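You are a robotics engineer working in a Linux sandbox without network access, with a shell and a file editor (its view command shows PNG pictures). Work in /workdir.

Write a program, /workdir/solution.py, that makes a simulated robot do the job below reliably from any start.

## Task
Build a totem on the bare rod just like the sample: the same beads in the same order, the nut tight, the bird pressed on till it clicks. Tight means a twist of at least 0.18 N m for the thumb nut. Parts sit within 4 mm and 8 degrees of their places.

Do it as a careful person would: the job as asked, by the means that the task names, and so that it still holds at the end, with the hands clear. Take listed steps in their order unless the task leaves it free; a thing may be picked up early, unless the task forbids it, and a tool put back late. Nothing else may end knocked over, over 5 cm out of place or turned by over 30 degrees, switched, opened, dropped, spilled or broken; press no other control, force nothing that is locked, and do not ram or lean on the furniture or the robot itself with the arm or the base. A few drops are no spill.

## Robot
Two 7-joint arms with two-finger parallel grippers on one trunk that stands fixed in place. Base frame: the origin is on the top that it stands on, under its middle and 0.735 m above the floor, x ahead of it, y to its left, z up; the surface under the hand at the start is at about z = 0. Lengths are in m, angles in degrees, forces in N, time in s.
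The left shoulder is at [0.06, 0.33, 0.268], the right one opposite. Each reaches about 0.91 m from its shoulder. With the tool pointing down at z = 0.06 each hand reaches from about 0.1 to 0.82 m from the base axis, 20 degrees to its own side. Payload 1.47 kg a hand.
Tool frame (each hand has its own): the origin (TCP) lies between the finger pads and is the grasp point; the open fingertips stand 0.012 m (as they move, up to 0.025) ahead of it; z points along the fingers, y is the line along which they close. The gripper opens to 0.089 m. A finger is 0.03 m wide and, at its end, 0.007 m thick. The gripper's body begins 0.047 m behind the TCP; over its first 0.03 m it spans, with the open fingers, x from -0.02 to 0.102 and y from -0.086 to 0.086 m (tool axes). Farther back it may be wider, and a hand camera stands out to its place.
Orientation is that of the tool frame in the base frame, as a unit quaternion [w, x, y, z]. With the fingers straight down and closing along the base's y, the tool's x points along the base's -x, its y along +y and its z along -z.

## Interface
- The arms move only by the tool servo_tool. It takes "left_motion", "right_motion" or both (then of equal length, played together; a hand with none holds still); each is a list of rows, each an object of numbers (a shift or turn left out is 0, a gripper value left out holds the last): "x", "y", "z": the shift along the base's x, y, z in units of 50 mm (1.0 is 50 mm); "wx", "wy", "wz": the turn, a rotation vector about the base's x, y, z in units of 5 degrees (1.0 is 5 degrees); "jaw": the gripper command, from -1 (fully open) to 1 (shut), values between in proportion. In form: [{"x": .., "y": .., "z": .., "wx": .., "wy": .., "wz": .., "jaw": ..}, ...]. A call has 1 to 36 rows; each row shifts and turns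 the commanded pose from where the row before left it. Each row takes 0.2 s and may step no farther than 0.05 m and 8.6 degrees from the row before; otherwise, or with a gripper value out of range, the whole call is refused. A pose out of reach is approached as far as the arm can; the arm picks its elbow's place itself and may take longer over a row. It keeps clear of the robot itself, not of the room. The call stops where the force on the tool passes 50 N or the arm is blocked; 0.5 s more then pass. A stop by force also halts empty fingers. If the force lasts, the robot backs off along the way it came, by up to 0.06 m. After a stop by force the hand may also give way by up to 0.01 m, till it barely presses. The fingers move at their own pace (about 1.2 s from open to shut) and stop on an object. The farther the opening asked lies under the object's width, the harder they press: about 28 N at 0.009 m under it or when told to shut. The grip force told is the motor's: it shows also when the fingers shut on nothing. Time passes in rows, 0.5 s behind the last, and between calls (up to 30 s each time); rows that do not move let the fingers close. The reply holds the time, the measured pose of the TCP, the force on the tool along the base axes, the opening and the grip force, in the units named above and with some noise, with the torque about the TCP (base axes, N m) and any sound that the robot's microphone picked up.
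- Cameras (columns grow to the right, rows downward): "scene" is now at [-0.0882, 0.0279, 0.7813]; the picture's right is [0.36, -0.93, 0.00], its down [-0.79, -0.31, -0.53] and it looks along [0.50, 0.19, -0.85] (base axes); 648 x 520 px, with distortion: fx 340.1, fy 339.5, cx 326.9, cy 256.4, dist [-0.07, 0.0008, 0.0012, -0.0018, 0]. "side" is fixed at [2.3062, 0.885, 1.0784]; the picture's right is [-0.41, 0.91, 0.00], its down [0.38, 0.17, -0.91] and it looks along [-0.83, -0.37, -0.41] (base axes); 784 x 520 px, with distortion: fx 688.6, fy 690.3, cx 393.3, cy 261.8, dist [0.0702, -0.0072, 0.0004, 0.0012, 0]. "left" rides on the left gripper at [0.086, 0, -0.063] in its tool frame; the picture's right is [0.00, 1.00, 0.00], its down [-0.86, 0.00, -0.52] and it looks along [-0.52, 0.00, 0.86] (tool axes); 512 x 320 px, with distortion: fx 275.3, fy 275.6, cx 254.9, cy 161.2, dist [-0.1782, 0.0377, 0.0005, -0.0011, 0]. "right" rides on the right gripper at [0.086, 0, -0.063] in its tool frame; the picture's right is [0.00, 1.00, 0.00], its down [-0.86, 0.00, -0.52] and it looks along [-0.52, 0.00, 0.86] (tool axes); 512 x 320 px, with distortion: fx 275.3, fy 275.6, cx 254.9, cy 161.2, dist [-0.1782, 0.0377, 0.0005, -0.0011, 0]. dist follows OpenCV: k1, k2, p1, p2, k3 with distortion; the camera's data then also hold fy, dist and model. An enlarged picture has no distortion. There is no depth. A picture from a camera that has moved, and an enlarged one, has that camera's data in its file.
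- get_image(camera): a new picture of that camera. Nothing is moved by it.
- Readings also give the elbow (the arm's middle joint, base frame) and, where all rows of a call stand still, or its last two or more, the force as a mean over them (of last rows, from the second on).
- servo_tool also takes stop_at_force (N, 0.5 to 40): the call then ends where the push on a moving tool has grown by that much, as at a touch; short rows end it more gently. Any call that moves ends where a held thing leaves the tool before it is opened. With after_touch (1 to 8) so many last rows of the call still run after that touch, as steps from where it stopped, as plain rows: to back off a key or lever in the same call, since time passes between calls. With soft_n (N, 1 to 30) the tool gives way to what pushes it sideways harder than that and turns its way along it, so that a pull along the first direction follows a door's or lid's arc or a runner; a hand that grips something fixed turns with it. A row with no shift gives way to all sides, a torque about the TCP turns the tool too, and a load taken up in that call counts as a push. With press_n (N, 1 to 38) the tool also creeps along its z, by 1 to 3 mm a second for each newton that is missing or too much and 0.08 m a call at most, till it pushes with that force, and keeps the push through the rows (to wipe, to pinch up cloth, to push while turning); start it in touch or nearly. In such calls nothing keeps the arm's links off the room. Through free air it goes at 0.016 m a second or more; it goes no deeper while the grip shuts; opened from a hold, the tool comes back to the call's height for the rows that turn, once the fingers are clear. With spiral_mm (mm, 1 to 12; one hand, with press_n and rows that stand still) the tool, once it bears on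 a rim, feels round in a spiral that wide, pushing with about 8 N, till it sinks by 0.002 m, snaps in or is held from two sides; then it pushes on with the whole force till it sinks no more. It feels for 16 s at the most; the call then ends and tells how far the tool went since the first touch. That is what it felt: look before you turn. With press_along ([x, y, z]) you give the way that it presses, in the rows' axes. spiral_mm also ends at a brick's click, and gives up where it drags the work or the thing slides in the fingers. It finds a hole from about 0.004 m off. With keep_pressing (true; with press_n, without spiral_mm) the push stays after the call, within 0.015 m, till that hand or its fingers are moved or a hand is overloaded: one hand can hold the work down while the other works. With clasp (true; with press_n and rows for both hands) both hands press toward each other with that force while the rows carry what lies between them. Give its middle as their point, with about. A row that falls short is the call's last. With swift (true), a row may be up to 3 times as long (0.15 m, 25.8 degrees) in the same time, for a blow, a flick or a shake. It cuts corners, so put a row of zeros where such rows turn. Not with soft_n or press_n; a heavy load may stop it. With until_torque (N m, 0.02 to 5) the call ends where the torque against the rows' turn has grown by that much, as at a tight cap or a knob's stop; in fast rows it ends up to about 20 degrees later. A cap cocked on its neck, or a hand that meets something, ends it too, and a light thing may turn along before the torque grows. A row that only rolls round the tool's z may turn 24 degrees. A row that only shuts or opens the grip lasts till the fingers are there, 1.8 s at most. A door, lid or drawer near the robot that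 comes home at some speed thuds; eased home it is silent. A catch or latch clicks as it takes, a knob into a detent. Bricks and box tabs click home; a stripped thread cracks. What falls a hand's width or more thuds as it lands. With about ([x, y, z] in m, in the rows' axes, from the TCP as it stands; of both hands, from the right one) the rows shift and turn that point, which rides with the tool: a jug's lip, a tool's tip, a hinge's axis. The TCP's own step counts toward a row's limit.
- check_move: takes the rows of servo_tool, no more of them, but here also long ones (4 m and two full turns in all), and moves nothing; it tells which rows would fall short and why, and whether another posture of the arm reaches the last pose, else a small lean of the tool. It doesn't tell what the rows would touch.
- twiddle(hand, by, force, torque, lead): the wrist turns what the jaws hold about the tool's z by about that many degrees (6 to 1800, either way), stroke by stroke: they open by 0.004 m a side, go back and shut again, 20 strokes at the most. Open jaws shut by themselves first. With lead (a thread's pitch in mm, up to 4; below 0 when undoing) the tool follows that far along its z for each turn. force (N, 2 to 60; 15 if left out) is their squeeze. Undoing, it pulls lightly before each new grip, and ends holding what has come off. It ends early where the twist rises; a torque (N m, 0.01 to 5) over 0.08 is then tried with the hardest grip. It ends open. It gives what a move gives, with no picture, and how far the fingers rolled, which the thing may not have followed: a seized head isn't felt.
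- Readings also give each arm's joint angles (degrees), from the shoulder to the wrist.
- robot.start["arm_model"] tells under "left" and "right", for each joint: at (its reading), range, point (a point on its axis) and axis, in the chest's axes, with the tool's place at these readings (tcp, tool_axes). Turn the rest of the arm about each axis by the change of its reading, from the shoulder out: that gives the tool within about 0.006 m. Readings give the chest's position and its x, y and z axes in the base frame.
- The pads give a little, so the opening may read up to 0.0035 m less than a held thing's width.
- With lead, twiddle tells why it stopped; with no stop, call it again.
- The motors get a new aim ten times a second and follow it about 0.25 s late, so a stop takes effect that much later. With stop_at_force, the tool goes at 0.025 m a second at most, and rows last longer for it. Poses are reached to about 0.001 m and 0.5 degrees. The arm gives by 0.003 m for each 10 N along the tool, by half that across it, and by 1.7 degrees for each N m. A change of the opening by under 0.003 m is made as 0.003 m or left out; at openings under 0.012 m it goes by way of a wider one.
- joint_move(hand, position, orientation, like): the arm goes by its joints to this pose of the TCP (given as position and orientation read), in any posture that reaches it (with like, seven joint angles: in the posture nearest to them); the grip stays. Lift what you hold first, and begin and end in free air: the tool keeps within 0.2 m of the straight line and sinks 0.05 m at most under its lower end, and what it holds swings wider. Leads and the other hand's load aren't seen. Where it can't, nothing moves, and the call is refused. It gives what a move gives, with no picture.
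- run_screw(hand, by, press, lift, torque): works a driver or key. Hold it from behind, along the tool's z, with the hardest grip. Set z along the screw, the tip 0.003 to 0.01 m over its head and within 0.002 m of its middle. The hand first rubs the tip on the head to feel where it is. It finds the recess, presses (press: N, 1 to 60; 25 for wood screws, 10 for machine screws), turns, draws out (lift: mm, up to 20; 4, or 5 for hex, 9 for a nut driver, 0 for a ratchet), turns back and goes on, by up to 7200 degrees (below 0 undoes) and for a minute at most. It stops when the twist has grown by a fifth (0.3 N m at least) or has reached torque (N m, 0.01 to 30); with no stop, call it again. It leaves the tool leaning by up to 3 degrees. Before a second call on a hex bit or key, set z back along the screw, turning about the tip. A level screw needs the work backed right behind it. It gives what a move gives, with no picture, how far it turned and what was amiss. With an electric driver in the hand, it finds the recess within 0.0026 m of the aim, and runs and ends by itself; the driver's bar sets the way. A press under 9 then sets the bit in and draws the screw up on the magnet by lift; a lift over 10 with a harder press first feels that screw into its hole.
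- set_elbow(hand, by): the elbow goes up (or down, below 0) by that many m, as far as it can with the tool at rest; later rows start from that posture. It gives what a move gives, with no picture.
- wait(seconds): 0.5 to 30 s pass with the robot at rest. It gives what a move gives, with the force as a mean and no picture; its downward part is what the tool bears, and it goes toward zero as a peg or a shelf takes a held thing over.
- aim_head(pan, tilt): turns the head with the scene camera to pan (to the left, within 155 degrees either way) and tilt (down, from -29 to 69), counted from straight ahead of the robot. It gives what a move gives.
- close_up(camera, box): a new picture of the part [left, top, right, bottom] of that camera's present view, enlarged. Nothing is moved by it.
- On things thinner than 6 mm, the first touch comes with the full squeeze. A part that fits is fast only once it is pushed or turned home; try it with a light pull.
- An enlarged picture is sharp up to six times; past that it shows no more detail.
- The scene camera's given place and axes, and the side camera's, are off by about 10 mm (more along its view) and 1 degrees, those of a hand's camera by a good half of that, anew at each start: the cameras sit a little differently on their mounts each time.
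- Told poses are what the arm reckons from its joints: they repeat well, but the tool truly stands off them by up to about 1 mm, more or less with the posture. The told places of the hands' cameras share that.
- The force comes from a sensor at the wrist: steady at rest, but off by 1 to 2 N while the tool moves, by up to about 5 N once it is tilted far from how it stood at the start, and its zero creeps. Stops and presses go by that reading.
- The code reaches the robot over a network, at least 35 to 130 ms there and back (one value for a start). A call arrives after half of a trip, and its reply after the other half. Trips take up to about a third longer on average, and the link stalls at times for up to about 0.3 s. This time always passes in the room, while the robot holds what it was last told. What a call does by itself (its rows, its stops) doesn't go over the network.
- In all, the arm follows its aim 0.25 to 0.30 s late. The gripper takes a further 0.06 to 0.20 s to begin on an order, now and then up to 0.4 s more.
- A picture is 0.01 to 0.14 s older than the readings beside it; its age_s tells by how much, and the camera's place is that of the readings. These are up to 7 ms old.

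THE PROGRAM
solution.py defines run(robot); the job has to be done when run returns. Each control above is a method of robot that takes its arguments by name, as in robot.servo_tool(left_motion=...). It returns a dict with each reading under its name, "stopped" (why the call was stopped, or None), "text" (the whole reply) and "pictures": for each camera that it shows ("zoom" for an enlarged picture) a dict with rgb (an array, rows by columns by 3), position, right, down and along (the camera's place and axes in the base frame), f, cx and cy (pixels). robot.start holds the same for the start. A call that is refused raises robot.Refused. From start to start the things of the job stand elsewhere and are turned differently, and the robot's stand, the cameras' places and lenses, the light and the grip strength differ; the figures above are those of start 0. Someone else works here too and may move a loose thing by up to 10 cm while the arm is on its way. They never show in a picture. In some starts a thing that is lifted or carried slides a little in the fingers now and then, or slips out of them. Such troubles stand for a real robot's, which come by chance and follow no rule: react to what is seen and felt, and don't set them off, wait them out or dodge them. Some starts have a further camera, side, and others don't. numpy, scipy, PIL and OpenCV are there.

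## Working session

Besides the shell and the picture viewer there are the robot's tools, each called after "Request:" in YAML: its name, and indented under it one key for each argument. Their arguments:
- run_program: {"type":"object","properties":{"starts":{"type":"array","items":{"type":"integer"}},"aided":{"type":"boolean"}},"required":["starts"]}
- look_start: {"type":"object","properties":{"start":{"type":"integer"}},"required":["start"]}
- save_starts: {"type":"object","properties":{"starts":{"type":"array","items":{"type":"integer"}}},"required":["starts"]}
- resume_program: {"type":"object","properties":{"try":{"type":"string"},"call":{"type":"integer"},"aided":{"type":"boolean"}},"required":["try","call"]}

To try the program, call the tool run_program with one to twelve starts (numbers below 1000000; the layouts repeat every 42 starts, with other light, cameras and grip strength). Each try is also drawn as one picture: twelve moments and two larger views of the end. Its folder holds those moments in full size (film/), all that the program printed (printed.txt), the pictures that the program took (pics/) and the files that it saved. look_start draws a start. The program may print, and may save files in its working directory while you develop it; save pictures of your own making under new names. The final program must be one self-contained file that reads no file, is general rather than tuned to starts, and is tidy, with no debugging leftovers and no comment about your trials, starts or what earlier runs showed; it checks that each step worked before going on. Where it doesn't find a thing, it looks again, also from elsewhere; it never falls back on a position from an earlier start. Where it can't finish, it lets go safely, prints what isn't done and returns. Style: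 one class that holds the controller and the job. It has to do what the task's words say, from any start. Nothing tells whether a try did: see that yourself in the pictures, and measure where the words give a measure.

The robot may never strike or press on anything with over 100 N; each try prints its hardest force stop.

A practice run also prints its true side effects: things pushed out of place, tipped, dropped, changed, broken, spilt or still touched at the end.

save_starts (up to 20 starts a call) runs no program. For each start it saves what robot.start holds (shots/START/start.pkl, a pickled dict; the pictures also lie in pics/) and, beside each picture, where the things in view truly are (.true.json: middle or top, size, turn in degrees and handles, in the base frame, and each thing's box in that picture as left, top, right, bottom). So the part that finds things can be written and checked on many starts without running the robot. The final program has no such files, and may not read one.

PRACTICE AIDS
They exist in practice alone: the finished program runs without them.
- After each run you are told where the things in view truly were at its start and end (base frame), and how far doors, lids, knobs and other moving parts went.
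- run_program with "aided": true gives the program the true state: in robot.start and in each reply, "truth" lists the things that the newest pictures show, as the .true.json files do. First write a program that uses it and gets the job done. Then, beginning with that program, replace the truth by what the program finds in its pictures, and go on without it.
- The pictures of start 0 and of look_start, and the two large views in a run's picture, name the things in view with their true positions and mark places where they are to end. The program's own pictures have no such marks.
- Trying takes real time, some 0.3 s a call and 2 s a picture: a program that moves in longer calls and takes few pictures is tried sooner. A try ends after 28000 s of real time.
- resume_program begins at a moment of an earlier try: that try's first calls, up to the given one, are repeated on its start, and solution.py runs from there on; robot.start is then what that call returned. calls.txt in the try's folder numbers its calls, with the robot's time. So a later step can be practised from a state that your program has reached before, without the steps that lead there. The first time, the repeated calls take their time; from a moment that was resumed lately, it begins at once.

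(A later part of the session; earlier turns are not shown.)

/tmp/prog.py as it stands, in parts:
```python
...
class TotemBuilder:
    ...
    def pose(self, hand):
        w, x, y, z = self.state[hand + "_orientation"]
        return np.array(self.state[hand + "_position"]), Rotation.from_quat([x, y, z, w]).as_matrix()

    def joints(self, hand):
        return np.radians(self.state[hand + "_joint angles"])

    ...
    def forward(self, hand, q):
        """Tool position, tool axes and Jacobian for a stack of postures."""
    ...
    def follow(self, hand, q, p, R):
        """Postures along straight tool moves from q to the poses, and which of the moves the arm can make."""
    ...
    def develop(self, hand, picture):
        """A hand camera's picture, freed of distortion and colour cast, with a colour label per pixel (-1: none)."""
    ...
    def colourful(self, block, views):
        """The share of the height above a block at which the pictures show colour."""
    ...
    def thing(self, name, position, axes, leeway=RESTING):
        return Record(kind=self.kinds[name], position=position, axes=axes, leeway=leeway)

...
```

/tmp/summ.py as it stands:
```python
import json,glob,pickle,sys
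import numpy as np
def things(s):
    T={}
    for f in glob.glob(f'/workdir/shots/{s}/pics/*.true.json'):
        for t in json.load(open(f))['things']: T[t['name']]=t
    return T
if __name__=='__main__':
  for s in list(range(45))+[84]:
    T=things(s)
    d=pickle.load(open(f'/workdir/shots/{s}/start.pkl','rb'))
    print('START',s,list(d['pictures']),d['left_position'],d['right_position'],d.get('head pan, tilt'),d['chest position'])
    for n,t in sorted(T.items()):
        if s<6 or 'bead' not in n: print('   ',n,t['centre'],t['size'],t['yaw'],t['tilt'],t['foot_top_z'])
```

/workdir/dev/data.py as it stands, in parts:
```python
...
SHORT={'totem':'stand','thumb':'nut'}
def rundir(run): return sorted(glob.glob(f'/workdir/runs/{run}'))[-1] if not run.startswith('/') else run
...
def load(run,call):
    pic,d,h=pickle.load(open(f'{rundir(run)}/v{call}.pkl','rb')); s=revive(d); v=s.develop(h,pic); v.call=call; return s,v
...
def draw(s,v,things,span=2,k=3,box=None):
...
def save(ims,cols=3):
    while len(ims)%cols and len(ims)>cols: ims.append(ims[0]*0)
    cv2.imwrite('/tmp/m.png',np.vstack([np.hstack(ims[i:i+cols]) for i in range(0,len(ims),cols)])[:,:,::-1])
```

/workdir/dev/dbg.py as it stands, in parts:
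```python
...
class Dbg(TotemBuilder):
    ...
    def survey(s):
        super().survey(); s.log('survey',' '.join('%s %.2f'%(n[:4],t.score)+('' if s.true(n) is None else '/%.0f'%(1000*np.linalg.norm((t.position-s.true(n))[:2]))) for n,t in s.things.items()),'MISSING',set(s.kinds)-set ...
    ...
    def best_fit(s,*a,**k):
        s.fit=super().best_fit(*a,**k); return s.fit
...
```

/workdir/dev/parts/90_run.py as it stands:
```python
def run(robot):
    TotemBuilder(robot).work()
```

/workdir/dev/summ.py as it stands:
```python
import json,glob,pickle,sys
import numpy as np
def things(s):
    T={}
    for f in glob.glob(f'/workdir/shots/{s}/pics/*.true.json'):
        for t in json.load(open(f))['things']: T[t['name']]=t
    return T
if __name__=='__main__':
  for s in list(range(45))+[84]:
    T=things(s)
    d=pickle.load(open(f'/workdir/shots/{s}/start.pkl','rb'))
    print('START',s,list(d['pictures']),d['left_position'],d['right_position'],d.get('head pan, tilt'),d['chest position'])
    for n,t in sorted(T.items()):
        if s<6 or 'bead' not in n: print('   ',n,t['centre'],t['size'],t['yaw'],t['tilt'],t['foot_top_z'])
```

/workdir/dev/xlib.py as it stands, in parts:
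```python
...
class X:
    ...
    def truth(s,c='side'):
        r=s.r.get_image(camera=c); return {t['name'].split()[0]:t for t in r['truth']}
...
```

```bash
cd /workdir/runs; cat 067_start139/pics/006_right.json; echo; cat 068_start139/pics/006_right.json; echo; cat 067_start139/pics/011_right.json; echo; cat 068_start139/pics/011_right.json; echo; sed -n 1,12p 068_start139/calls.txt; cat ../dev/parts/30_kin.py
```

```text
{"position": [0.4296, -0.2024, 0.5591], "right": [-0.9857, -0.1691, 0.0013], "down": [-0.1186, 0.6968, 0.7074], "along": [-0.1205, 0.697, -0.7068], "f": 275.3, "cx": 254.9, "cy": 161.2, "fy": 275.6, "dist": [-0.1782, 0.0377, 0.0005, -0.0011, 0], "model": "radial", "age_s": 0.041}
{"position": [0.4299, -0.203, 0.5593], "right": [-0.9849, -0.1735, 0.0042], "down": [-0.1199, 0.6976, 0.7064], "along": [-0.1255, 0.6951, -0.7078], "f": 275.3, "cx": 254.9, "cy": 161.2, "fy": 275.6, "dist": [-0.1782, 0.0377, 0.0005, -0.0011, 0], "model": "radial", "age_s": 0.021}
{"position": [0.0255, -0.0749, 0.559], "right": [-0.7077, 0.7065, -0.0001], "down": [0.4994, 0.5004, 0.7073], "along": [0.4998, 0.5005, -0.707], "f": 275.3, "cx": 254.9, "cy": 161.2, "fy": 275.6, "dist": [-0.1782, 0.0377, 0.0005, -0.0011, 0], "model": "radial", "age_s": 0.038}
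{"position": [0.0257, -0.0749, 0.5593], "right": [-0.7071, 0.7071, 0.005], "down": [0.5053, 0.5004, 0.703], "along": [0.4946, 0.4996, -0.7112], "f": 275.3, "cx": 254.9, "cy": 161.2, "fy": 275.6, "dist": [-0.1782, 0.0377, 0.0005, -0.0011, 0], "model": "radial", "age_s": 0.018}
1 1.1 s servo_tool
2 3.6 s joint_move
3 6.0 s joint_move
4 8.4 s joint_move
5 8.5 s get_image
6 11.1 s joint_move
7 13.5 s joint_move
8 15.9 s joint_move
9 16.0 s get_image
10 19.1 s joint_move
11 20.6 s joint_move
12 22.0 s joint_move

    # ------------------------------------------------------------------ kinematics

    @staticmethod
    def turn(axis, degrees):
        """Rotation matrix (or a stack of them) about one coordinate axis."""
        angle = np.radians(np.asarray(degrees, float))
        return Rotation.from_rotvec(angle[..., None] * np.eye(3)["xyz".index(axis)]).as_matrix()

    @staticmethod
    def spin(before, after):
        """Rotation vector (or a stack of them) that turns one set of axes into another."""
        E = after @ np.swapaxes(before, -1, -2)
        sine = (E[..., [2, 0, 1], [1, 2, 0]] - E[..., [1, 2, 0], [2, 0, 1]]) / 2
        size = np.linalg.norm(sine, axis=-1, keepdims=True) + 1e-12
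        return sine / size * np.arctan2(size, (np.trace(E, axis1=-2, axis2=-1)[..., None] - 1) / 2)

    def facing(self, yaw, tilt=0.0):
        """Tool axes with the fingers down, leaning by tilt toward the heading yaw; the camera looks that way."""
        return self.turn("z", yaw) @ self.turn("y", 180 - np.asarray(tilt, float))

    @staticmethod
    def balls_along(capsules):
        """Rows of (x, y, z, radius) that fill the given capsules."""
        return np.vstack([np.linspace((*a, r), (*b, r), 2 + int(np.linalg.norm(np.subtract(a, b)) / r))
                          for a, b, r in capsules])

    def load_arm(self, hand):
        """The arm's model, turned back to the posture with all joints at zero."""
        model = self.robot.start["arm_model"][hand]
        chest = np.array(self.state["chest position"])
        axis = np.array(model["axis"]) / np.linalg.norm(model["axis"], axis=1, keepdims=True)
        told = Record(point=np.array(model["point"]) + chest, axis=axis)
        R, t = (part[0] for part in self.chain(told, -np.radians([model["at"]])))
        arm = Record(point=np.einsum("jab,jb->ja", R, told.point) + t, axis=np.einsum("jab,jb->ja", R, axis),
                     tcp=R[6] @ (model["tcp"] + chest) + t[6], tool=R[6] @ np.transpose(model["tool_axes"]),
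                     range=np.radians(model["range"]))
        groups = [self.balls_along([capsule[1:]]) for capsule in self.LINKS]
        arm.link = np.concatenate([[capsule[0]] * len(group) for capsule, group in zip(self.LINKS, groups)])
        arm.balls = np.vstack(groups) * [1, np.sign(arm.axis[0, 2]), 1, 1] + [*arm.point[0], 0]
        return arm

    @staticmethod
    def chain(arm, q):
        """Rotation and shift of each link for a stack of postures."""
        R, t = np.empty((len(q), 7, 3, 3)), np.empty((len(q), 7, 3))
        last_R, last_t = np.eye(3), np.zeros(3)
        for j in range(7):
            K = np.cross(np.eye(3), arm.axis[j])
            step = np.eye(3) + np.sin(q[:, j, None, None]) * K + (1 - np.cos(q[:, j, None, None])) * (K @ K)
            t[:, j] = last_t = last_t + (last_R @ (arm.point[j] - step @ arm.point[j])[..., None])[..., 0]
            R[:, j] = last_R = last_R @ step
        return R, t

    def forward(self, hand, q):
        """Tool position, tool axes and Jacobian for a stack of postures."""
        arm = self.arms[hand]
        R, t = self.chain(arm, q)
        p = R[:, 6] @ arm.tcp + t[:, 6]
        axis = (R @ arm.axis[..., None])[..., 0]
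        lever = p[:, None] - (R @ arm.point[..., None])[..., 0] - t
        return p, R[:, 6] @ arm.tool, np.concatenate([np.cross(axis, lever), axis], axis=2).transpose(0, 2, 1)

    def newton(self, hand, q, p, R, damping, fixed_swivel=False):
        """One least-motion step toward the poses, as the robot's own servo takes it; also the error before it."""
        at, axes, J = self.forward(hand, q)
        error = np.hstack([p - at, self.spin(axes, R)])
        if fixed_swivel:
            J[:, :, 2] = 0
        Jt = J.transpose(0, 2, 1)
        step = (Jt @ np.linalg.solve(J @ Jt + damping * np.eye(6), error[..., None]))[..., 0]
        return q + step / np.maximum(1, np.abs(step).max(axis=1, keepdims=True) / 0.5), np.linalg.norm(error, axis=1)

    def slack(self, hand, q):
        """Degrees left before a joint nears its end or the arm is stretched."""
        low, high = self.arms[hand].range.T
        to_end = np.degrees(np.minimum(q - low, high - q)).min(axis=-1)
        return np.minimum(to_end - 14, np.degrees(q[..., 3]) - 32)

    def postures(self, hand, p, R, flipped):
        """Postures that reach the poses, and their poses' indices. The elbow varies, and the wrist may be flipped."""
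        arm = self.arms[hand]
        side = np.sign(arm.axis[0, 2])
        plain = [[-swivel / 2, 25, swivel, 100, wrist, 70, 0]
                 for swivel in (-110, -70, -35, 0, 35, 70, 110) for wrist in (-40, 40)]
        turned = [[150 * way, -25, -150 * way, 100, 0, 70, 0] for way in (-1, 1)]
        flips = [[-swivel / 2, 25, swivel, 140, np.copysign(145, swivel), -45, 0] for swivel in (-70, -35, 35, 70)]
        seeds = np.radians(plain + turned + flips * flipped)
        index = np.repeat(np.arange(len(p)), len(seeds) + 1)
        p, R = p[index], R[index]
        q = np.tile(np.vstack([seeds, self.joints(hand)]), (len(index) // (len(seeds) + 1), 1))
        reach = p - 0.25 * R[:, :, 2] - arm.point[0]
        aimed = np.arange(len(q)) % (len(seeds) + 1) < len(seeds)
        q[:, 0] += aimed * side * np.arctan2(reach[:, 1], reach[:, 0])
        twist = self.forward(hand, q)[1].transpose(0, 2, 1) @ R
        q[:, 6] += side * np.arctan2(twist[:, 1, 0] - twist[:, 0, 1], twist[:, 0, 0] + twist[:, 1, 1])
        for damping in [1e-2] * 8 + [1e-3] * 6 + [1e-5] * 6:
            q, error = self.newton(hand, q, p, R, damping, fixed_swivel=True)
        q = (q + np.pi) % (2 * np.pi) - np.pi
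        good = (error < 1e-3) & (self.slack(hand, q) > 0)
        _, first = np.unique(np.c_[index, np.round(q * 4)][good], axis=0, return_index=True)
        return q[good][first], index[good][first]

    def settle(self, hand, q):
        """The postures that twiddling draws these into: the same poses, with the joints as near to zero as may be."""
        p, R, _ = self.forward(hand, q)
        for pull in [0.4] * 12 + [0] * 2:
            idle = np.linalg.svd(self.forward(hand, q)[2])[2][:, -1]
            q = self.newton(hand, q - pull * idle * (idle * q).sum(axis=1, keepdims=True), p, R, 1e-6)[0]
        return q

    def follow(self, hand, q, p, R):
        """Postures along straight tool moves from q to the poses, and which of the moves the arm can make."""
        p0, R0, _ = self.forward(hand, q)
        spin = self.spin(R0, R)
        steps = int(max(np.linalg.norm(p - p0, axis=1).max() / 0.02, np.linalg.norm(spin, axis=1).max() / 0.12)) + 1
        path, able = [q], np.ones(len(q), bool)
        for share in np.linspace(0, 1, steps + 1)[1:]:
            aim = p0 + share * (p - p0), Rotation.from_rotvec(share * spin).as_matrix() @ R0
            for _ in range(3):
                q, error = self.newton(hand, q, *aim, 1e-6)
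            able &= (error < 1e-3) & (np.abs(q - path[-1]).max(axis=1) < 0.3)
            path.append(q)
        return np.stack(path, axis=1), able

    # ------------------------------------------------------------------ clearance

    @staticmethod
    def fingertip(opening):
        """How far the fingertips stand ahead of the TCP at this opening."""
        return 0.055 * np.sqrt(1 - (opening / 0.112 - 0.148) ** 2) - 0.030

    def hand_balls(self, opening, load):
        """Balls in the tool frame for the gripper and its load, and their links (6: palm, 7: fingers and load)."""
        tip, half = self.fingertip(opening), opening / 2
        fine = [(x, side * (half + 0.004), tip - back, 0.007)
                for side in (-1, 1) for x in (-0.01, 0.01) for back in (0.006, 0.02, 0.034)]
        fine += [(0, side * y, tip - back, 0.015)
                 for side in (-1, 1) for y, back in ((half + 0.013, 0.055), (0.04 + 0.38 * opening, 0.078))]
        if load:
            fine.append((*load.position, load.kind.reach))
        return np.array(fine + list(self.PALM)), np.repeat([7, 6], [len(fine), len(self.PALM)])

    def body(self, hand, q, opening=None, load=None):
        """Centres and radii of the balls that cover an arm in a stack of postures, and their links."""
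        arm = self.arms[hand]
        tool, tool_link = self.hand_balls(opening or self.opening(hand), load)
        link = np.r_[arm.link, tool_link]
        rest = np.vstack([arm.balls[:, :3], tool[:, :3] @ arm.tool.T + arm.tcp])
        R, t = self.chain(arm, q)
        centres = np.empty((len(q), len(link), 3))
        for j in range(7):
            mine = np.minimum(link, 6) == j
            centres[:, mine] = rest[mine] @ R[:, j].transpose(0, 2, 1) + t[:, j, None]
        return centres, np.r_[arm.balls[:, 3], tool[:, 3]], link

    def columns(self):
        """What stands on the table, as upright cylinders (name, x, y, radius, top)."""
        for name, thing in self.things.items():
            x, y, z = thing.position
            if name not in ("stand", "sample"):
                yield name, x, y, thing.kind.reach, z + (thing.kind.cloud @ thing.axes[2]).max()
                continue
            yield "base", x, y, 0.067, self.BASE_TOP
            for corner in ((1, 1), (1, -1), (-1, 1), (-1, -1)):
                yield "base", *(thing.position + 0.043 * thing.axes @ (*corner, 0))[:2], 0.031, self.BASE_TOP
            if name == "sample" or "bird" in self.threaded:
                yield name, x, y, 0.03, self.TOTEM_TOP
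            else:
                yield name, x, y, 0.006, self.ROD_TOP - 0.007
                yield name, x, y, 0.028, self.stack_top()

    @staticmethod
    def ball_gaps(centres, radii, others, other_radii):
        """Gap from each ball to the nearest of the other balls."""
        square = ((centres ** 2).sum(-1)[..., None] + (others ** 2).sum(-1)[..., None, :]
                  - 2 * centres @ np.swapaxes(others, -1, -2))
        return (np.sqrt(np.maximum(square, 0)) - other_radii).min(axis=-1) - radii

    def room_on_table(self, centres, radii, link, work=None, floor=0.0):
        """Gap from each ball to the table, or a floor above it, and what stands there. Fingers may touch the work."""
        x, y, z = np.moveaxis(centres, -1, 0)
        if not {"stand", "sample"} <= self.things.keys():
            floor = self.TOTEM_TOP
        room = np.where((link < 2) | ((link == 7) & (floor == 0)), 1, z - radii - floor)
        for name, cx, cy, radius, top in self.columns():
            out, above = np.hypot(x - cx, y - cy) - radius, z - top
            gap = np.where((out > 0) & (above > 0), np.hypot(out, above), np.maximum(out, above)) - radii
            room = np.minimum(room, gap + ((link == 7) & (name == work or (name, work) == ("base", "stand"))))
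        return room

    def clearance(self, hand, q, opening=None, load=None, care=1, **table):
        """Room to spare for each ball of the arm in each posture, beyond its margin."""
        shape = q.shape[:-1]
        centres, radii, link = self.body(hand, q.reshape(-1, 7), opening, load)
        room = self.room_on_table(centres, radii, link, **table)
        other = self.other(hand)
        others, other_radii, other_link = self.body(other, self.joints(other)[None], load=self.held[other])
        others = np.c_[others[0], other_radii + 0.02 * care * (other_link > 0)][other_radii > 0.01]
        robot = np.vstack([others, self.balls_along(self.MAST)])
        room = np.minimum(room, self.ball_gaps(centres, radii, robot[:, :3], robot[:, 3]))
        for far, near in ((link > 5, link < 4), ((link == 4) | (link == 5), link < 2)):
            to_itself = self.ball_gaps(centres[:, far], radii[far], centres[:, near], radii[near])
            room[:, far] = np.minimum(room[:, far], to_itself)
        # The room beyond the table is unseen, so the arms stay near their bases and the work.
        known = np.array([*(arm.point[0, :2] for arm in self.arms.values()), (0.45, -0.1), (0.45, 0.25),
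                          *(thing.position[:2] for thing in self.things.values())])
        room = np.minimum(room, 0.42 - 2 * radii - self.ball_gaps(centres[..., :2], radii, known, 0))
        return np.where(link == 0, 1, room - care * self.MARGINS[link]).reshape(*shape, -1)

    # ------------------------------------------------------------------ planning

    def route(self, hand, goal):
        """Postures to pass on a free way to the goal with the joints moving evenly, or None."""
        start = self.joints(hand)

        def room(q):
            return self.clearance(hand, q, load=self.held[hand], floor=0.05)

        need = np.minimum(0.02, room(np.array([start, goal])).min(axis=0) - 0.002)

        def free(a, b):
            steps = int(np.abs(a - b).max() / 0.05) + 2
            return all((room(np.linspace(a, b, steps)[first::4]) >= need).all() for first in range(min(4, steps)))

        if free(start, goal):
            return [goal]
        ends = np.array([start, goal])
        p, R, _ = self.forward(hand, ends)
        raised = [self.follow(hand, ends, p + [0, 0, rise], R)[0][:, -1] for rise in (0.08, 0.16, 0.24, 0.32)]
        share = self.dice.uniform(0, 1, (600, 1))
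        vias = start + share * (goal - start) + self.dice.normal(size=(600, 7)) * self.dice.uniform(0.1, 0.6, (600, 1))
        vias = np.vstack([*raised, vias])
        vias = vias[(self.slack(hand, vias) > -6) & (room(vias) >= np.maximum(need, 0.01)).all(axis=1)]
        detour = sum(np.linalg.norm((vias - end) * self.JOINT_EFFORT, axis=1) for end in ends)
        first, second = [], []
        for via in vias[np.argsort(detour)[:120]]:
            out, on = free(start, via), free(via, goal)
            if out and on:
                return [via, goal]
            if out or on:
                (first if out else second).append(via)
        pairs = sorted(((a, b) for a in first for b in second), key=lambda pair: np.linalg.norm(pair[0] - pair[1]))
        return next(([a, b, goal] for a, b in pairs[:120] if free(a, b)), None)

    def options(self, hand, poses, cost, opening=None, load=None, care=1, settled=False, **table):
        """Ways to take the tool straight through the poses, a list of (positions, axes) with a row for each choice.

        Yields the index of a choice and the posture that it starts from, the better ones first.
        """
        balls, link = self.hand_balls(opening or self.opening(hand), load)
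        centres = np.array([p[:, None] + balls[:, :3] @ R.transpose(0, 2, 1) for p, R in poses])
        fits = (self.room_on_table(centres, balls[:, 3], link, **table) > care * self.MARGINS[link]).all(axis=(0, 2))
        for level in np.unique(cost[fits] // 2):
            choices = np.flatnonzero(fits & (cost // 2 == level))
            q, index = self.postures(hand, poses[-1][0][choices], poses[-1][1][choices], flipped=care < 1)
            if settled and len(q):
                q = self.settle(hand, q)
            index, path, able = choices[index], q[:, None], True
            room, slack = np.full((2, len(q)), np.inf)
            for pose in [None, *poses[-2::-1]]:
                if not len(q):
                    break
                if pose:
                    path, able = self.follow(hand, q, pose[0][index], pose[1][index])
                gaps = self.clearance(hand, path[:, ::-2], opening, load, care, **table)
                room = np.minimum(room, gaps.min(axis=(1, 2)))
                slack, q = np.minimum(slack, self.slack(hand, path).min(axis=1)), path[:, -1]
                effort = np.linalg.norm((q - self.joints(hand)) * self.JOINT_EFFORT, axis=1)
                price = cost[index] + 0.4 * effort + 80 * np.maximum(0.02 - room, 0) + 0.06 * np.maximum(12 - slack, 0)
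                keep = np.argsort(price)
                keep = keep[(able & (room > 0) & (slack > 0))[keep]][:120]
                q, index, room, slack = q[keep], index[keep], room[keep], slack[keep]
            yield from zip(index[:5], q)

    def feasible(self, hand, poses, cost, **setting):
        return next(self.options(hand, poses, cost, **setting), None) is not None

    def go(self, hand, poses, cost, cares=CARES, **setting):
        """Takes a hand to the start of the best way through the poses (see options). Gives the choice, or None."""
        for care in cares:
            for index, q in self.options(hand, poses, cost, care=care, **setting):
                way = self.route(hand, q)
                if way and all(self.travel(hand, self.joints(hand), goal) for goal in way):
                    return index
        return None

    def other(self, hand):
        return self.HANDS[hand == "left"]

    def park(self, hand):
        """Folds an arm up beside its shoulder, turned away from the work. True if it was moved."""
        shoulder = self.arms[hand].point[0]
        heading, out = (grid.ravel() for grid in np.meshgrid(np.arange(-15, 100, 15.0), (0.25, 0.3)))
        yaw = heading * np.sign(shoulder[1])
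        p = self.turn("z", yaw)[:, :, 0] * out[:, None] + [*shoulder[:2], 0.42]
        if np.linalg.norm(p - self.pose(hand)[0], axis=1).min() < 0.01:
            return False
        return self.go(hand, [(p, self.facing(yaw + 180))], np.abs(heading - 60) / 20) is not None

    def watch(self, hand, target, distances, pitches, yaws=range(0, 360, 20)):
        """Points a hand's camera at the target, preferring the first distance and pitch (from straight down)."""
        distance, pitch, yaw = (grid.ravel() for grid in np.meshgrid(distances, pitches, yaws))
        R = self.facing(yaw, pitch - self.CAMERA_PITCH)
        p = target - distance[:, None] * self.facing(yaw, pitch)[:, :, 2] - R @ self.CAMERA_PLACE
        cost = np.abs(distance - distances[0]) * 20 + np.abs(pitch - pitches[0]) / 10
        return self.go(hand, [(p, R)], cost, cares=[1], floor=0.06) is not None
```

```bash
cd /workdir/dev; cat fake.py; ls; ls ../shots | head -80 | tr '\n' ' '; ls ../runs | tr '\n' ' '
```

```text
"""kinematic stand-in for the robot: checks planning on true layouts"""
from data import *
from summ import things as true_things
from scipy.spatial.transform import Rotation
ORDER='ball saucer melon drum diamond bell berry nut bird'.split()
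class Fake(TB):
    def __init__(s,n):
        st=pickle.load(open(f'/workdir/shots/{n}/start.pkl','rb')); st.pop('pictures')
        super().__init__(Record(start=st,Refused=KeyError)); s.state=dict(st)
        for name,t in true_things(n).items():
            k=SHORT.get(name.split()[0],name.split()[0]); p=np.array(t['centre'],float); R=s.turn('z',t['yaw'])
            if k in('stand','sample'): p[2]=0
            if k=='bird': R=s.turn('z',t['yaw']+0)@s.turn('x',83)@s.turn('z',8.5); p[2]=.0128
            s.things[k]=s.thing(k,p,R)
        s.table+=[t.position for t in s.things.values()]
        for h in s.HANDS: s.setq(h,np.radians([[60,-60,-40,120,-30,100,-150]])[0]*0+s.joints(h))
        s.homes={}
        for h in ('right','left'): s.park(h); s.homes[h]=s.joints(h)
    def setq(s,h,q):
        p,R,_=s.forward(h,q[None]); s.state[h+'_joint angles']=np.degrees(q); s.state[h+'_position']=p[0]; s.state[h+'_orientation']=np.roll(Rotation.from_matrix(R[0]).as_quat(),1)
    def travel(s,h,a,b): s.setq(h,b); return True
    def options(s,*a,care=1,**k):
        s.care=care; return super().options(*a,care=care,**k)
    def grip(s,h,o): s.state[h+'_opening']=max(o,1e-4)
    def shift(s,h,by,spin=(0,0,0),step=0,**k):
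        p,R=s.pose(h); path,able=s.follow(h,s.joints(h)[None],(p+by)[None],(Rotation.from_rotvec(spin).as_matrix()@R)[None]); s.setq(h,path[0,-1]); return able[0]
    def rest(s):
        for h in s.HANDS: s.setq(h,s.homes[h]); s.held[h]=None
abort.py
aid.py
birdfit.py
brief.py
carry.py
data.py
dbg.py
diag.py
e.py
fake.py
feas.py
kin.py
l2.py
last.py
lay.py
mk.sh
mont.py
mounts.pkl
moved.py
near.py
old
parts
pics.py
r_all.py
r_drop.py
r_flip.py
r_sv.py
r_sw.py
r_x.py
reach.py
setb.py
shape
shifts.py
slid.py
sub.py
summ.py
t.py
t2.py
t3.py
t4.py
xlib.py
0 1 10 11 12 13 14 15 16 17 18 19 2 20 21 22 23 24 25 26 27 28 29 3 30 31 32 33 34 35 36 37 38 39 4 40 41 42 43 44 5 6 7 8 84 9 004_start12 005_start0 006_start0 007_start12 008_start12 009_start0 010_start0 011_start22 012_start22 013_start22 014_start22 015_start22 016_start22 017_start22 018_start22 019_start22 020_start22 021_start22 022_start22 023_start0 023_start14 023_start19 023_start26 023_start3 023_start31 023_start5 023_start9 024_start3 024_start31 025_start19 025_start3 025_start31 026_start19 026_start3 027_start19 027_start3 028_start19 029_start19 030_start19 031_start0 031_start19 031_start22 031_start3 032_start0 032_start1 032_start15 032_start17 032_start24 032_start28 032_start29 032_start30 032_start31 032_start33 032_start40 032_start5 033_start3 034_start0 034_start1 034_start17 034_start22 034_start24 034_start29 034_start31 034_start5 035_start5 036_start31 037_start1 037_start14 037_start44 037_start46 037_start48 037_start49 037_start5 037_start50 037_start52 037_start53 037_start54 037_start55 038_start49 039_start54 040_start1 040_start14 040_start6 040_start7 041_start1 042_start1 042_start49 042_start50 042_start51 042_start52 042_start53 042_start57 042_start58 043_start52 044_start60 044_start62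 044_start63 044_start65 044_start67 044_start68 045_start50 045_start51 045_start52 045_start57 046_start51 047_start52 048_start52 049_start69 049_start70 049_start72 049_start74 050_start74 051_start72 052_start74 053_start72 054_start75 054_start76 054_start77 054_start78 054_start79 054_start80 054_start81 054_start82 054_start83 055_start100 055_start101 055_start102 055_start103 055_start104 055_start105 055_start106 055_start107 055_start108 055_start109 055_start110 055_start111 056_start112 056_start113 056_start114 056_start115 056_start116 056_start117 056_start118 056_start119 056_start120 056_start121 056_start122 056_start123 057_start113 058_start124 058_start125 058_start126 058_start127 058_start128 058_start129 058_start130 058_start131 058_start132 059_start124 060_start124 061_start124 062_start124 063_start124 064_start127 065_start127 066_start124 066_start127 067_start133 067_start134 067_start135 067_start136 067_start137 067_start138 067_start139 067_start140 067_start141 067_start166 067_start169 068_start139 
```

Request:
save_starts:
  starts: [100,101,102,103,104,105,106,107,108,109,110,111,112,113,114,115,116,117,118,119]

```text
shots/100: start.pkl, pics/000_scene.true.json, pics/000_right.true.json, pics/000_left.true.json, pics/000_side.true.json
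shots/101: start.pkl, pics/000_scene.true.json, pics/000_right.true.json, pics/000_left.true.json, pics/000_side.true.json
shots/102: start.pkl, pics/000_scene.true.json, pics/000_right.true.json, pics/000_left.true.json, pics/000_side.true.json
shots/103: start.pkl, pics/000_scene.true.json, pics/000_right.true.json, pics/000_left.true.json, pics/000_side.true.json
shots/104: start.pkl, pics/000_scene.true.json, pics/000_right.true.json, pics/000_left.true.json, pics/000_side.true.json
shots/105: start.pkl, pics/000_scene.true.json, pics/000_right.true.json, pics/000_left.true.json, pics/000_side.true.json
shots/106: start.pkl, pics/000_scene.true.json, pics/000_right.true.json, pics/000_left.true.json, pics/000_side.true.json
shots/107: start.pkl, pics/000_scene.true.json, pics/000_right.true.json, pics/000_left.true.json, pics/000_side.true.json
shots/108: start.pkl, pics/000_scene.true.json, pics/000_right.true.json, pics/000_left.true.json, pics/000_side.true.json
shots/109: start.pkl, pics/000_scene.true.json, pics/000_right.true.json, pics/000_left.true.json, pics/000_side.true.json
shots/110: start.pkl, pics/000_scene.true.json, pics/000_right.true.json, pics/000_left.true.json, pics/000_side.true.json
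shots/111: start.pkl, pics/000_scene.true.json, pics/000_right.true.json, pics/000_left.true.json, pics/000_side.true.json
shots/112: start.pkl, pics/000_scene.true.json, pics/000_right.true.json, pics/000_left.true.json, pics/000_side.true.json
shots/113: start.pkl, pics/000_scene.true.json, pics/000_right.true.json, pics/000_left.true.json, pics/000_side.true.json
shots/114: start.pkl, pics/000_scene.true.json, pics/000_right.true.json, pics/000_left.true.json, pics/000_side.true.json
shots/115: start.pkl, pics/000_scene.true.json, pics/000_right.true.json, pics/000_left.true.json, pics/000_side.true.json
shots/116: start.pkl, pics/000_scene.true.json, pics/000_right.true.json, pics/000_left.true.json, pics/000_side.true.json
shots/117: start.pkl, pics/000_scene.true.json, pics/000_right.true.json, pics/000_left.true.json, pics/000_side.true.json
shots/118: start.pkl, pics/000_scene.true.json, pics/000_right.true.json, pics/000_left.true.json, pics/000_side.true.json
shots/119: start.pkl, pics/000_scene.true.json, pics/000_right.true.json, pics/000_left.true.json, pics/000_side.true.json
```

Request:
save_starts:
  starts: [120,121,122,123,124,125,126,127,128,129,130,131,132,133,134,135,136,137,138,139]

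```text
shots/120: start.pkl, pics/000_scene.true.json, pics/000_right.true.json, pics/000_left.true.json, pics/000_side.true.json
shots/121: start.pkl, pics/000_scene.true.json, pics/000_right.true.json, pics/000_left.true.json, pics/000_side.true.json
shots/122: start.pkl, pics/000_scene.true.json, pics/000_right.true.json, pics/000_left.true.json, pics/000_side.true.json
shots/123: start.pkl, pics/000_scene.true.json, pics/000_right.true.json, pics/000_left.true.json, pics/000_side.true.json
shots/124: start.pkl, pics/000_scene.true.json, pics/000_right.true.json, pics/000_left.true.json, pics/000_side.true.json
shots/125: start.pkl, pics/000_scene.true.json, pics/000_right.true.json, pics/000_left.true.json, pics/000_side.true.json
shots/126: start.pkl, pics/000_scene.true.json, pics/000_right.true.json, pics/000_left.true.json, pics/000_side.true.json
shots/127: start.pkl, pics/000_scene.true.json, pics/000_right.true.json, pics/000_left.true.json, pics/000_side.true.json
shots/128: start.pkl, pics/000_scene.true.json, pics/000_right.true.json, pics/000_left.true.json, pics/000_side.true.json
shots/129: start.pkl, pics/000_scene.true.json, pics/000_right.true.json, pics/000_left.true.json, pics/000_side.true.json
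shots/130: start.pkl, pics/000_scene.true.json, pics/000_right.true.json, pics/000_left.true.json, pics/000_side.true.json
shots/131: start.pkl, pics/000_scene.true.json, pics/000_right.true.json, pics/000_left.true.json, pics/000_side.true.json
shots/132: start.pkl, pics/000_scene.true.json, pics/000_right.true.json, pics/000_left.true.json, pics/000_side.true.json
shots/133: start.pkl, pics/000_scene.true.json, pics/000_right.true.json, pics/000_left.true.json, pics/000_side.true.json
shots/134: start.pkl, pics/000_scene.true.json, pics/000_right.true.json, pics/000_left.true.json, pics/000_side.true.json
shots/135: start.pkl, pics/000_scene.true.json, pics/000_right.true.json, pics/000_left.true.json, pics/000_side.true.json
shots/136: start.pkl, pics/000_scene.true.json, pics/000_right.true.json, pics/000_left.true.json, pics/000_side.true.json
shots/137: start.pkl, pics/000_scene.true.json, pics/000_right.true.json, pics/000_left.true.json, pics/000_side.true.json
shots/138: start.pkl, pics/000_scene.true.json, pics/000_right.true.json, pics/000_left.true.json, pics/000_side.true.json
shots/139: start.pkl, pics/000_scene.true.json, pics/000_right.true.json, pics/000_left.true.json, pics/000_side.true.json
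```

```bash
cd /workdir/dev; cat summ.py | head -30; cat ../shots/9/pics/000_scene.true.json | head -c 600
```

```text
import json,glob,pickle,sys
import numpy as np
def things(s):
    T={}
    for f in glob.glob(f'/workdir/shots/{s}/pics/*.true.json'):
        for t in json.load(open(f))['things']: T[t['name']]=t
    return T
if __name__=='__main__':
  for s in list(range(45))+[84]:
    T=things(s)
    d=pickle.load(open(f'/workdir/shots/{s}/start.pkl','rb'))
    print('START',s,list(d['pictures']),d['left_position'],d['right_position'],d.get('head pan, tilt'),d['chest position'])
    for n,t in sorted(T.items()):
        if s<6 or 'bead' not in n: print('   ',n,t['centre'],t['size'],t['yaw'],t['tilt'],t['foot_top_z'])
{"time_s": 0.0, "things": [{"name": "totem stand", "centre": [0.485, 0.151, 0.144], "size": [0.13, 0.13, 0.288], "yaw": 39.0, "tilt": 0, "foot_top_z": [0.0, 0.288], "box": [369, 216, 426, 308]}, {"name": "ball bead", "centre": [0.203, 0.038, 0.02], "size": [0.048, 0.048, 0.04], "yaw": -126.0, "tilt": 0, "foot_top_z": [0.0, 0.04], "box": [380, 376, 402, 398]}, {"name": "saucer bead", "centre": [0.53, 0.307, 0.009], "size": [0.056, 0.056, 0.018], "yaw": 73.0, "tilt": 0, "foot_top_z": [0.0, 0.018], "box": [347, 246, 365, 260]}, {"name": "melon bead", "centre": [0.628, 0.058, 0.018], "size": [0.04
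```

```bash
cd /workdir/dev; cat > replay.py <<'EOF'
"""replays a final run's pictures to the program, with a kinematic stand-in for the arms"""
from data import *
import json
from summ import things as true_things
from scipy.spatial.transform import Rotation
class Diverged(Exception): pass
def pictures(run):
    d=rundir(run); out=[]
    for f in sorted(glob.glob(d+'/pics/*.png'),key=lambda f:int(os.path.basename(f).split('_')[0])):
        if os.path.basename(f).startswith('000'): continue
        out.append(f)
    return out
def read(f):
    pic=json.load(open(f[:-3]+'json')); pic['rgb']=cv2.imread(f)[:,:,::-1].copy(); return pic
class Replay(TB):
    def __init__(s,run):
        n=int(run.split('start')[1]); st=pickle.load(open(f'/workdir/shots/{n}/start.pkl','rb')); st.pop('pictures')
        super().__init__(Record(start=st,Refused=KeyError)); s.state=dict(st); s.files=pictures(run); s.shown=[]
        s.truth={SHORT.get(k.split()[0],k.split()[0]):t for k,t in true_things(n).items()}
    def err(s,n):
        return 1000*np.linalg.norm(s.things[n].position[:2]-s.truth[n]['centre'][:2]) if n in s.truth and n in s.things else np.nan
    def setq(s,h,q):
        p,R,_=s.forward(h,q[None]); s.state[h+'_joint angles']=np.degrees(q); s.state[h+'_position']=p[0]; s.state[h+'_orientation']=np.roll(Rotation.from_matrix(R[0]).as_quat(),1)
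    def travel(s,h,a,b): s.setq(h,b); return True
    def grip(s,h,o): s.state[h+'_opening']=max(o,1e-4)
    def shift(s,h,by,spin=(0,0,0),step=0,**k):
        p,R=s.pose(h); path,able=s.follow(h,s.joints(h)[None],(p+by)[None],(Rotation.from_rotvec(spin).as_matrix()@R)[None]); s.setq(h,path[0,-1]); return able[0]
    def look(s,h):
        f=s.files[len(s.shown)]; pic=read(f); p,R=s.pose(h)
        if h not in f or np.linalg.norm(p+R@s.CAMERA_PLACE-pic['position'])>.02: raise Diverged(f)
        v=s.develop(h,pic); v.call=len(s.shown); s.shown.append(v); return v
EOF
cat > t5.py <<'EOF'
from replay import *
class R(Replay):
    def grey_blocks(s,v):
        b=super().grey_blocks(v)
        for x in b:
            st=s.best_fit([s.thing('stand',x.position,x.axes)],v); rod=s.best_fit([s.thing('rod',st.position,st.axes,s.UPRIGHT_ROD)],v)
            print(len(v),x.position,'score %.2f grey %.2f colourful %.2f stand %.2f rod %.2f'%(x.score,x.greyness,s.colourful(x,v),st.score,rod.score),st.position)
        return b
s=R('067_start139')
try: s.survey()
except Diverged as e: print('diverged',e)
for n,t in s.things.items(): print(n,t.position,round(t.score,2),s.err(n))
print(s.mounts)
save([cv2.resize(draw(s,v,[s.things['stand'],s.things['sample']],k=2),None,fx=.6,fy=.6) for v in s.shown[:2]],2)
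EOF
time python t5.py
```

```text
2 [0.4857 0.3925 0.    ] score 0.47 grey 0.96 colourful 0.00 stand 0.46 rod 0.60 [0.4836 0.393  0.    ]
2 [0.172  0.5255 0.    ] score 0.60 grey 0.82 colourful 0.73 stand 0.43 rod 0.38 [0.1726 0.5261 0.    ]
2 [ 0.741  -0.3115  0.    ] score 0.38 grey 0.76 colourful 0.00 stand 0.48 rod 0.00 [ 0.7414 -0.3209  0.    ]
diverged /workdir/runs/067_start139/pics/028_left.png
sample [0.172  0.5255 0.    ] 0.6 17.972563779348096
stand [ 0.7414 -0.3209  0.    ] 0.48 757.7533563083796
{'left': array([0., 0., 0., 0., 0., 0.]), 'right': array([0., 0., 0., 0., 0., 0.])}
real	0m3.353s
user	0m3.056s
sys	0m0.517s
```

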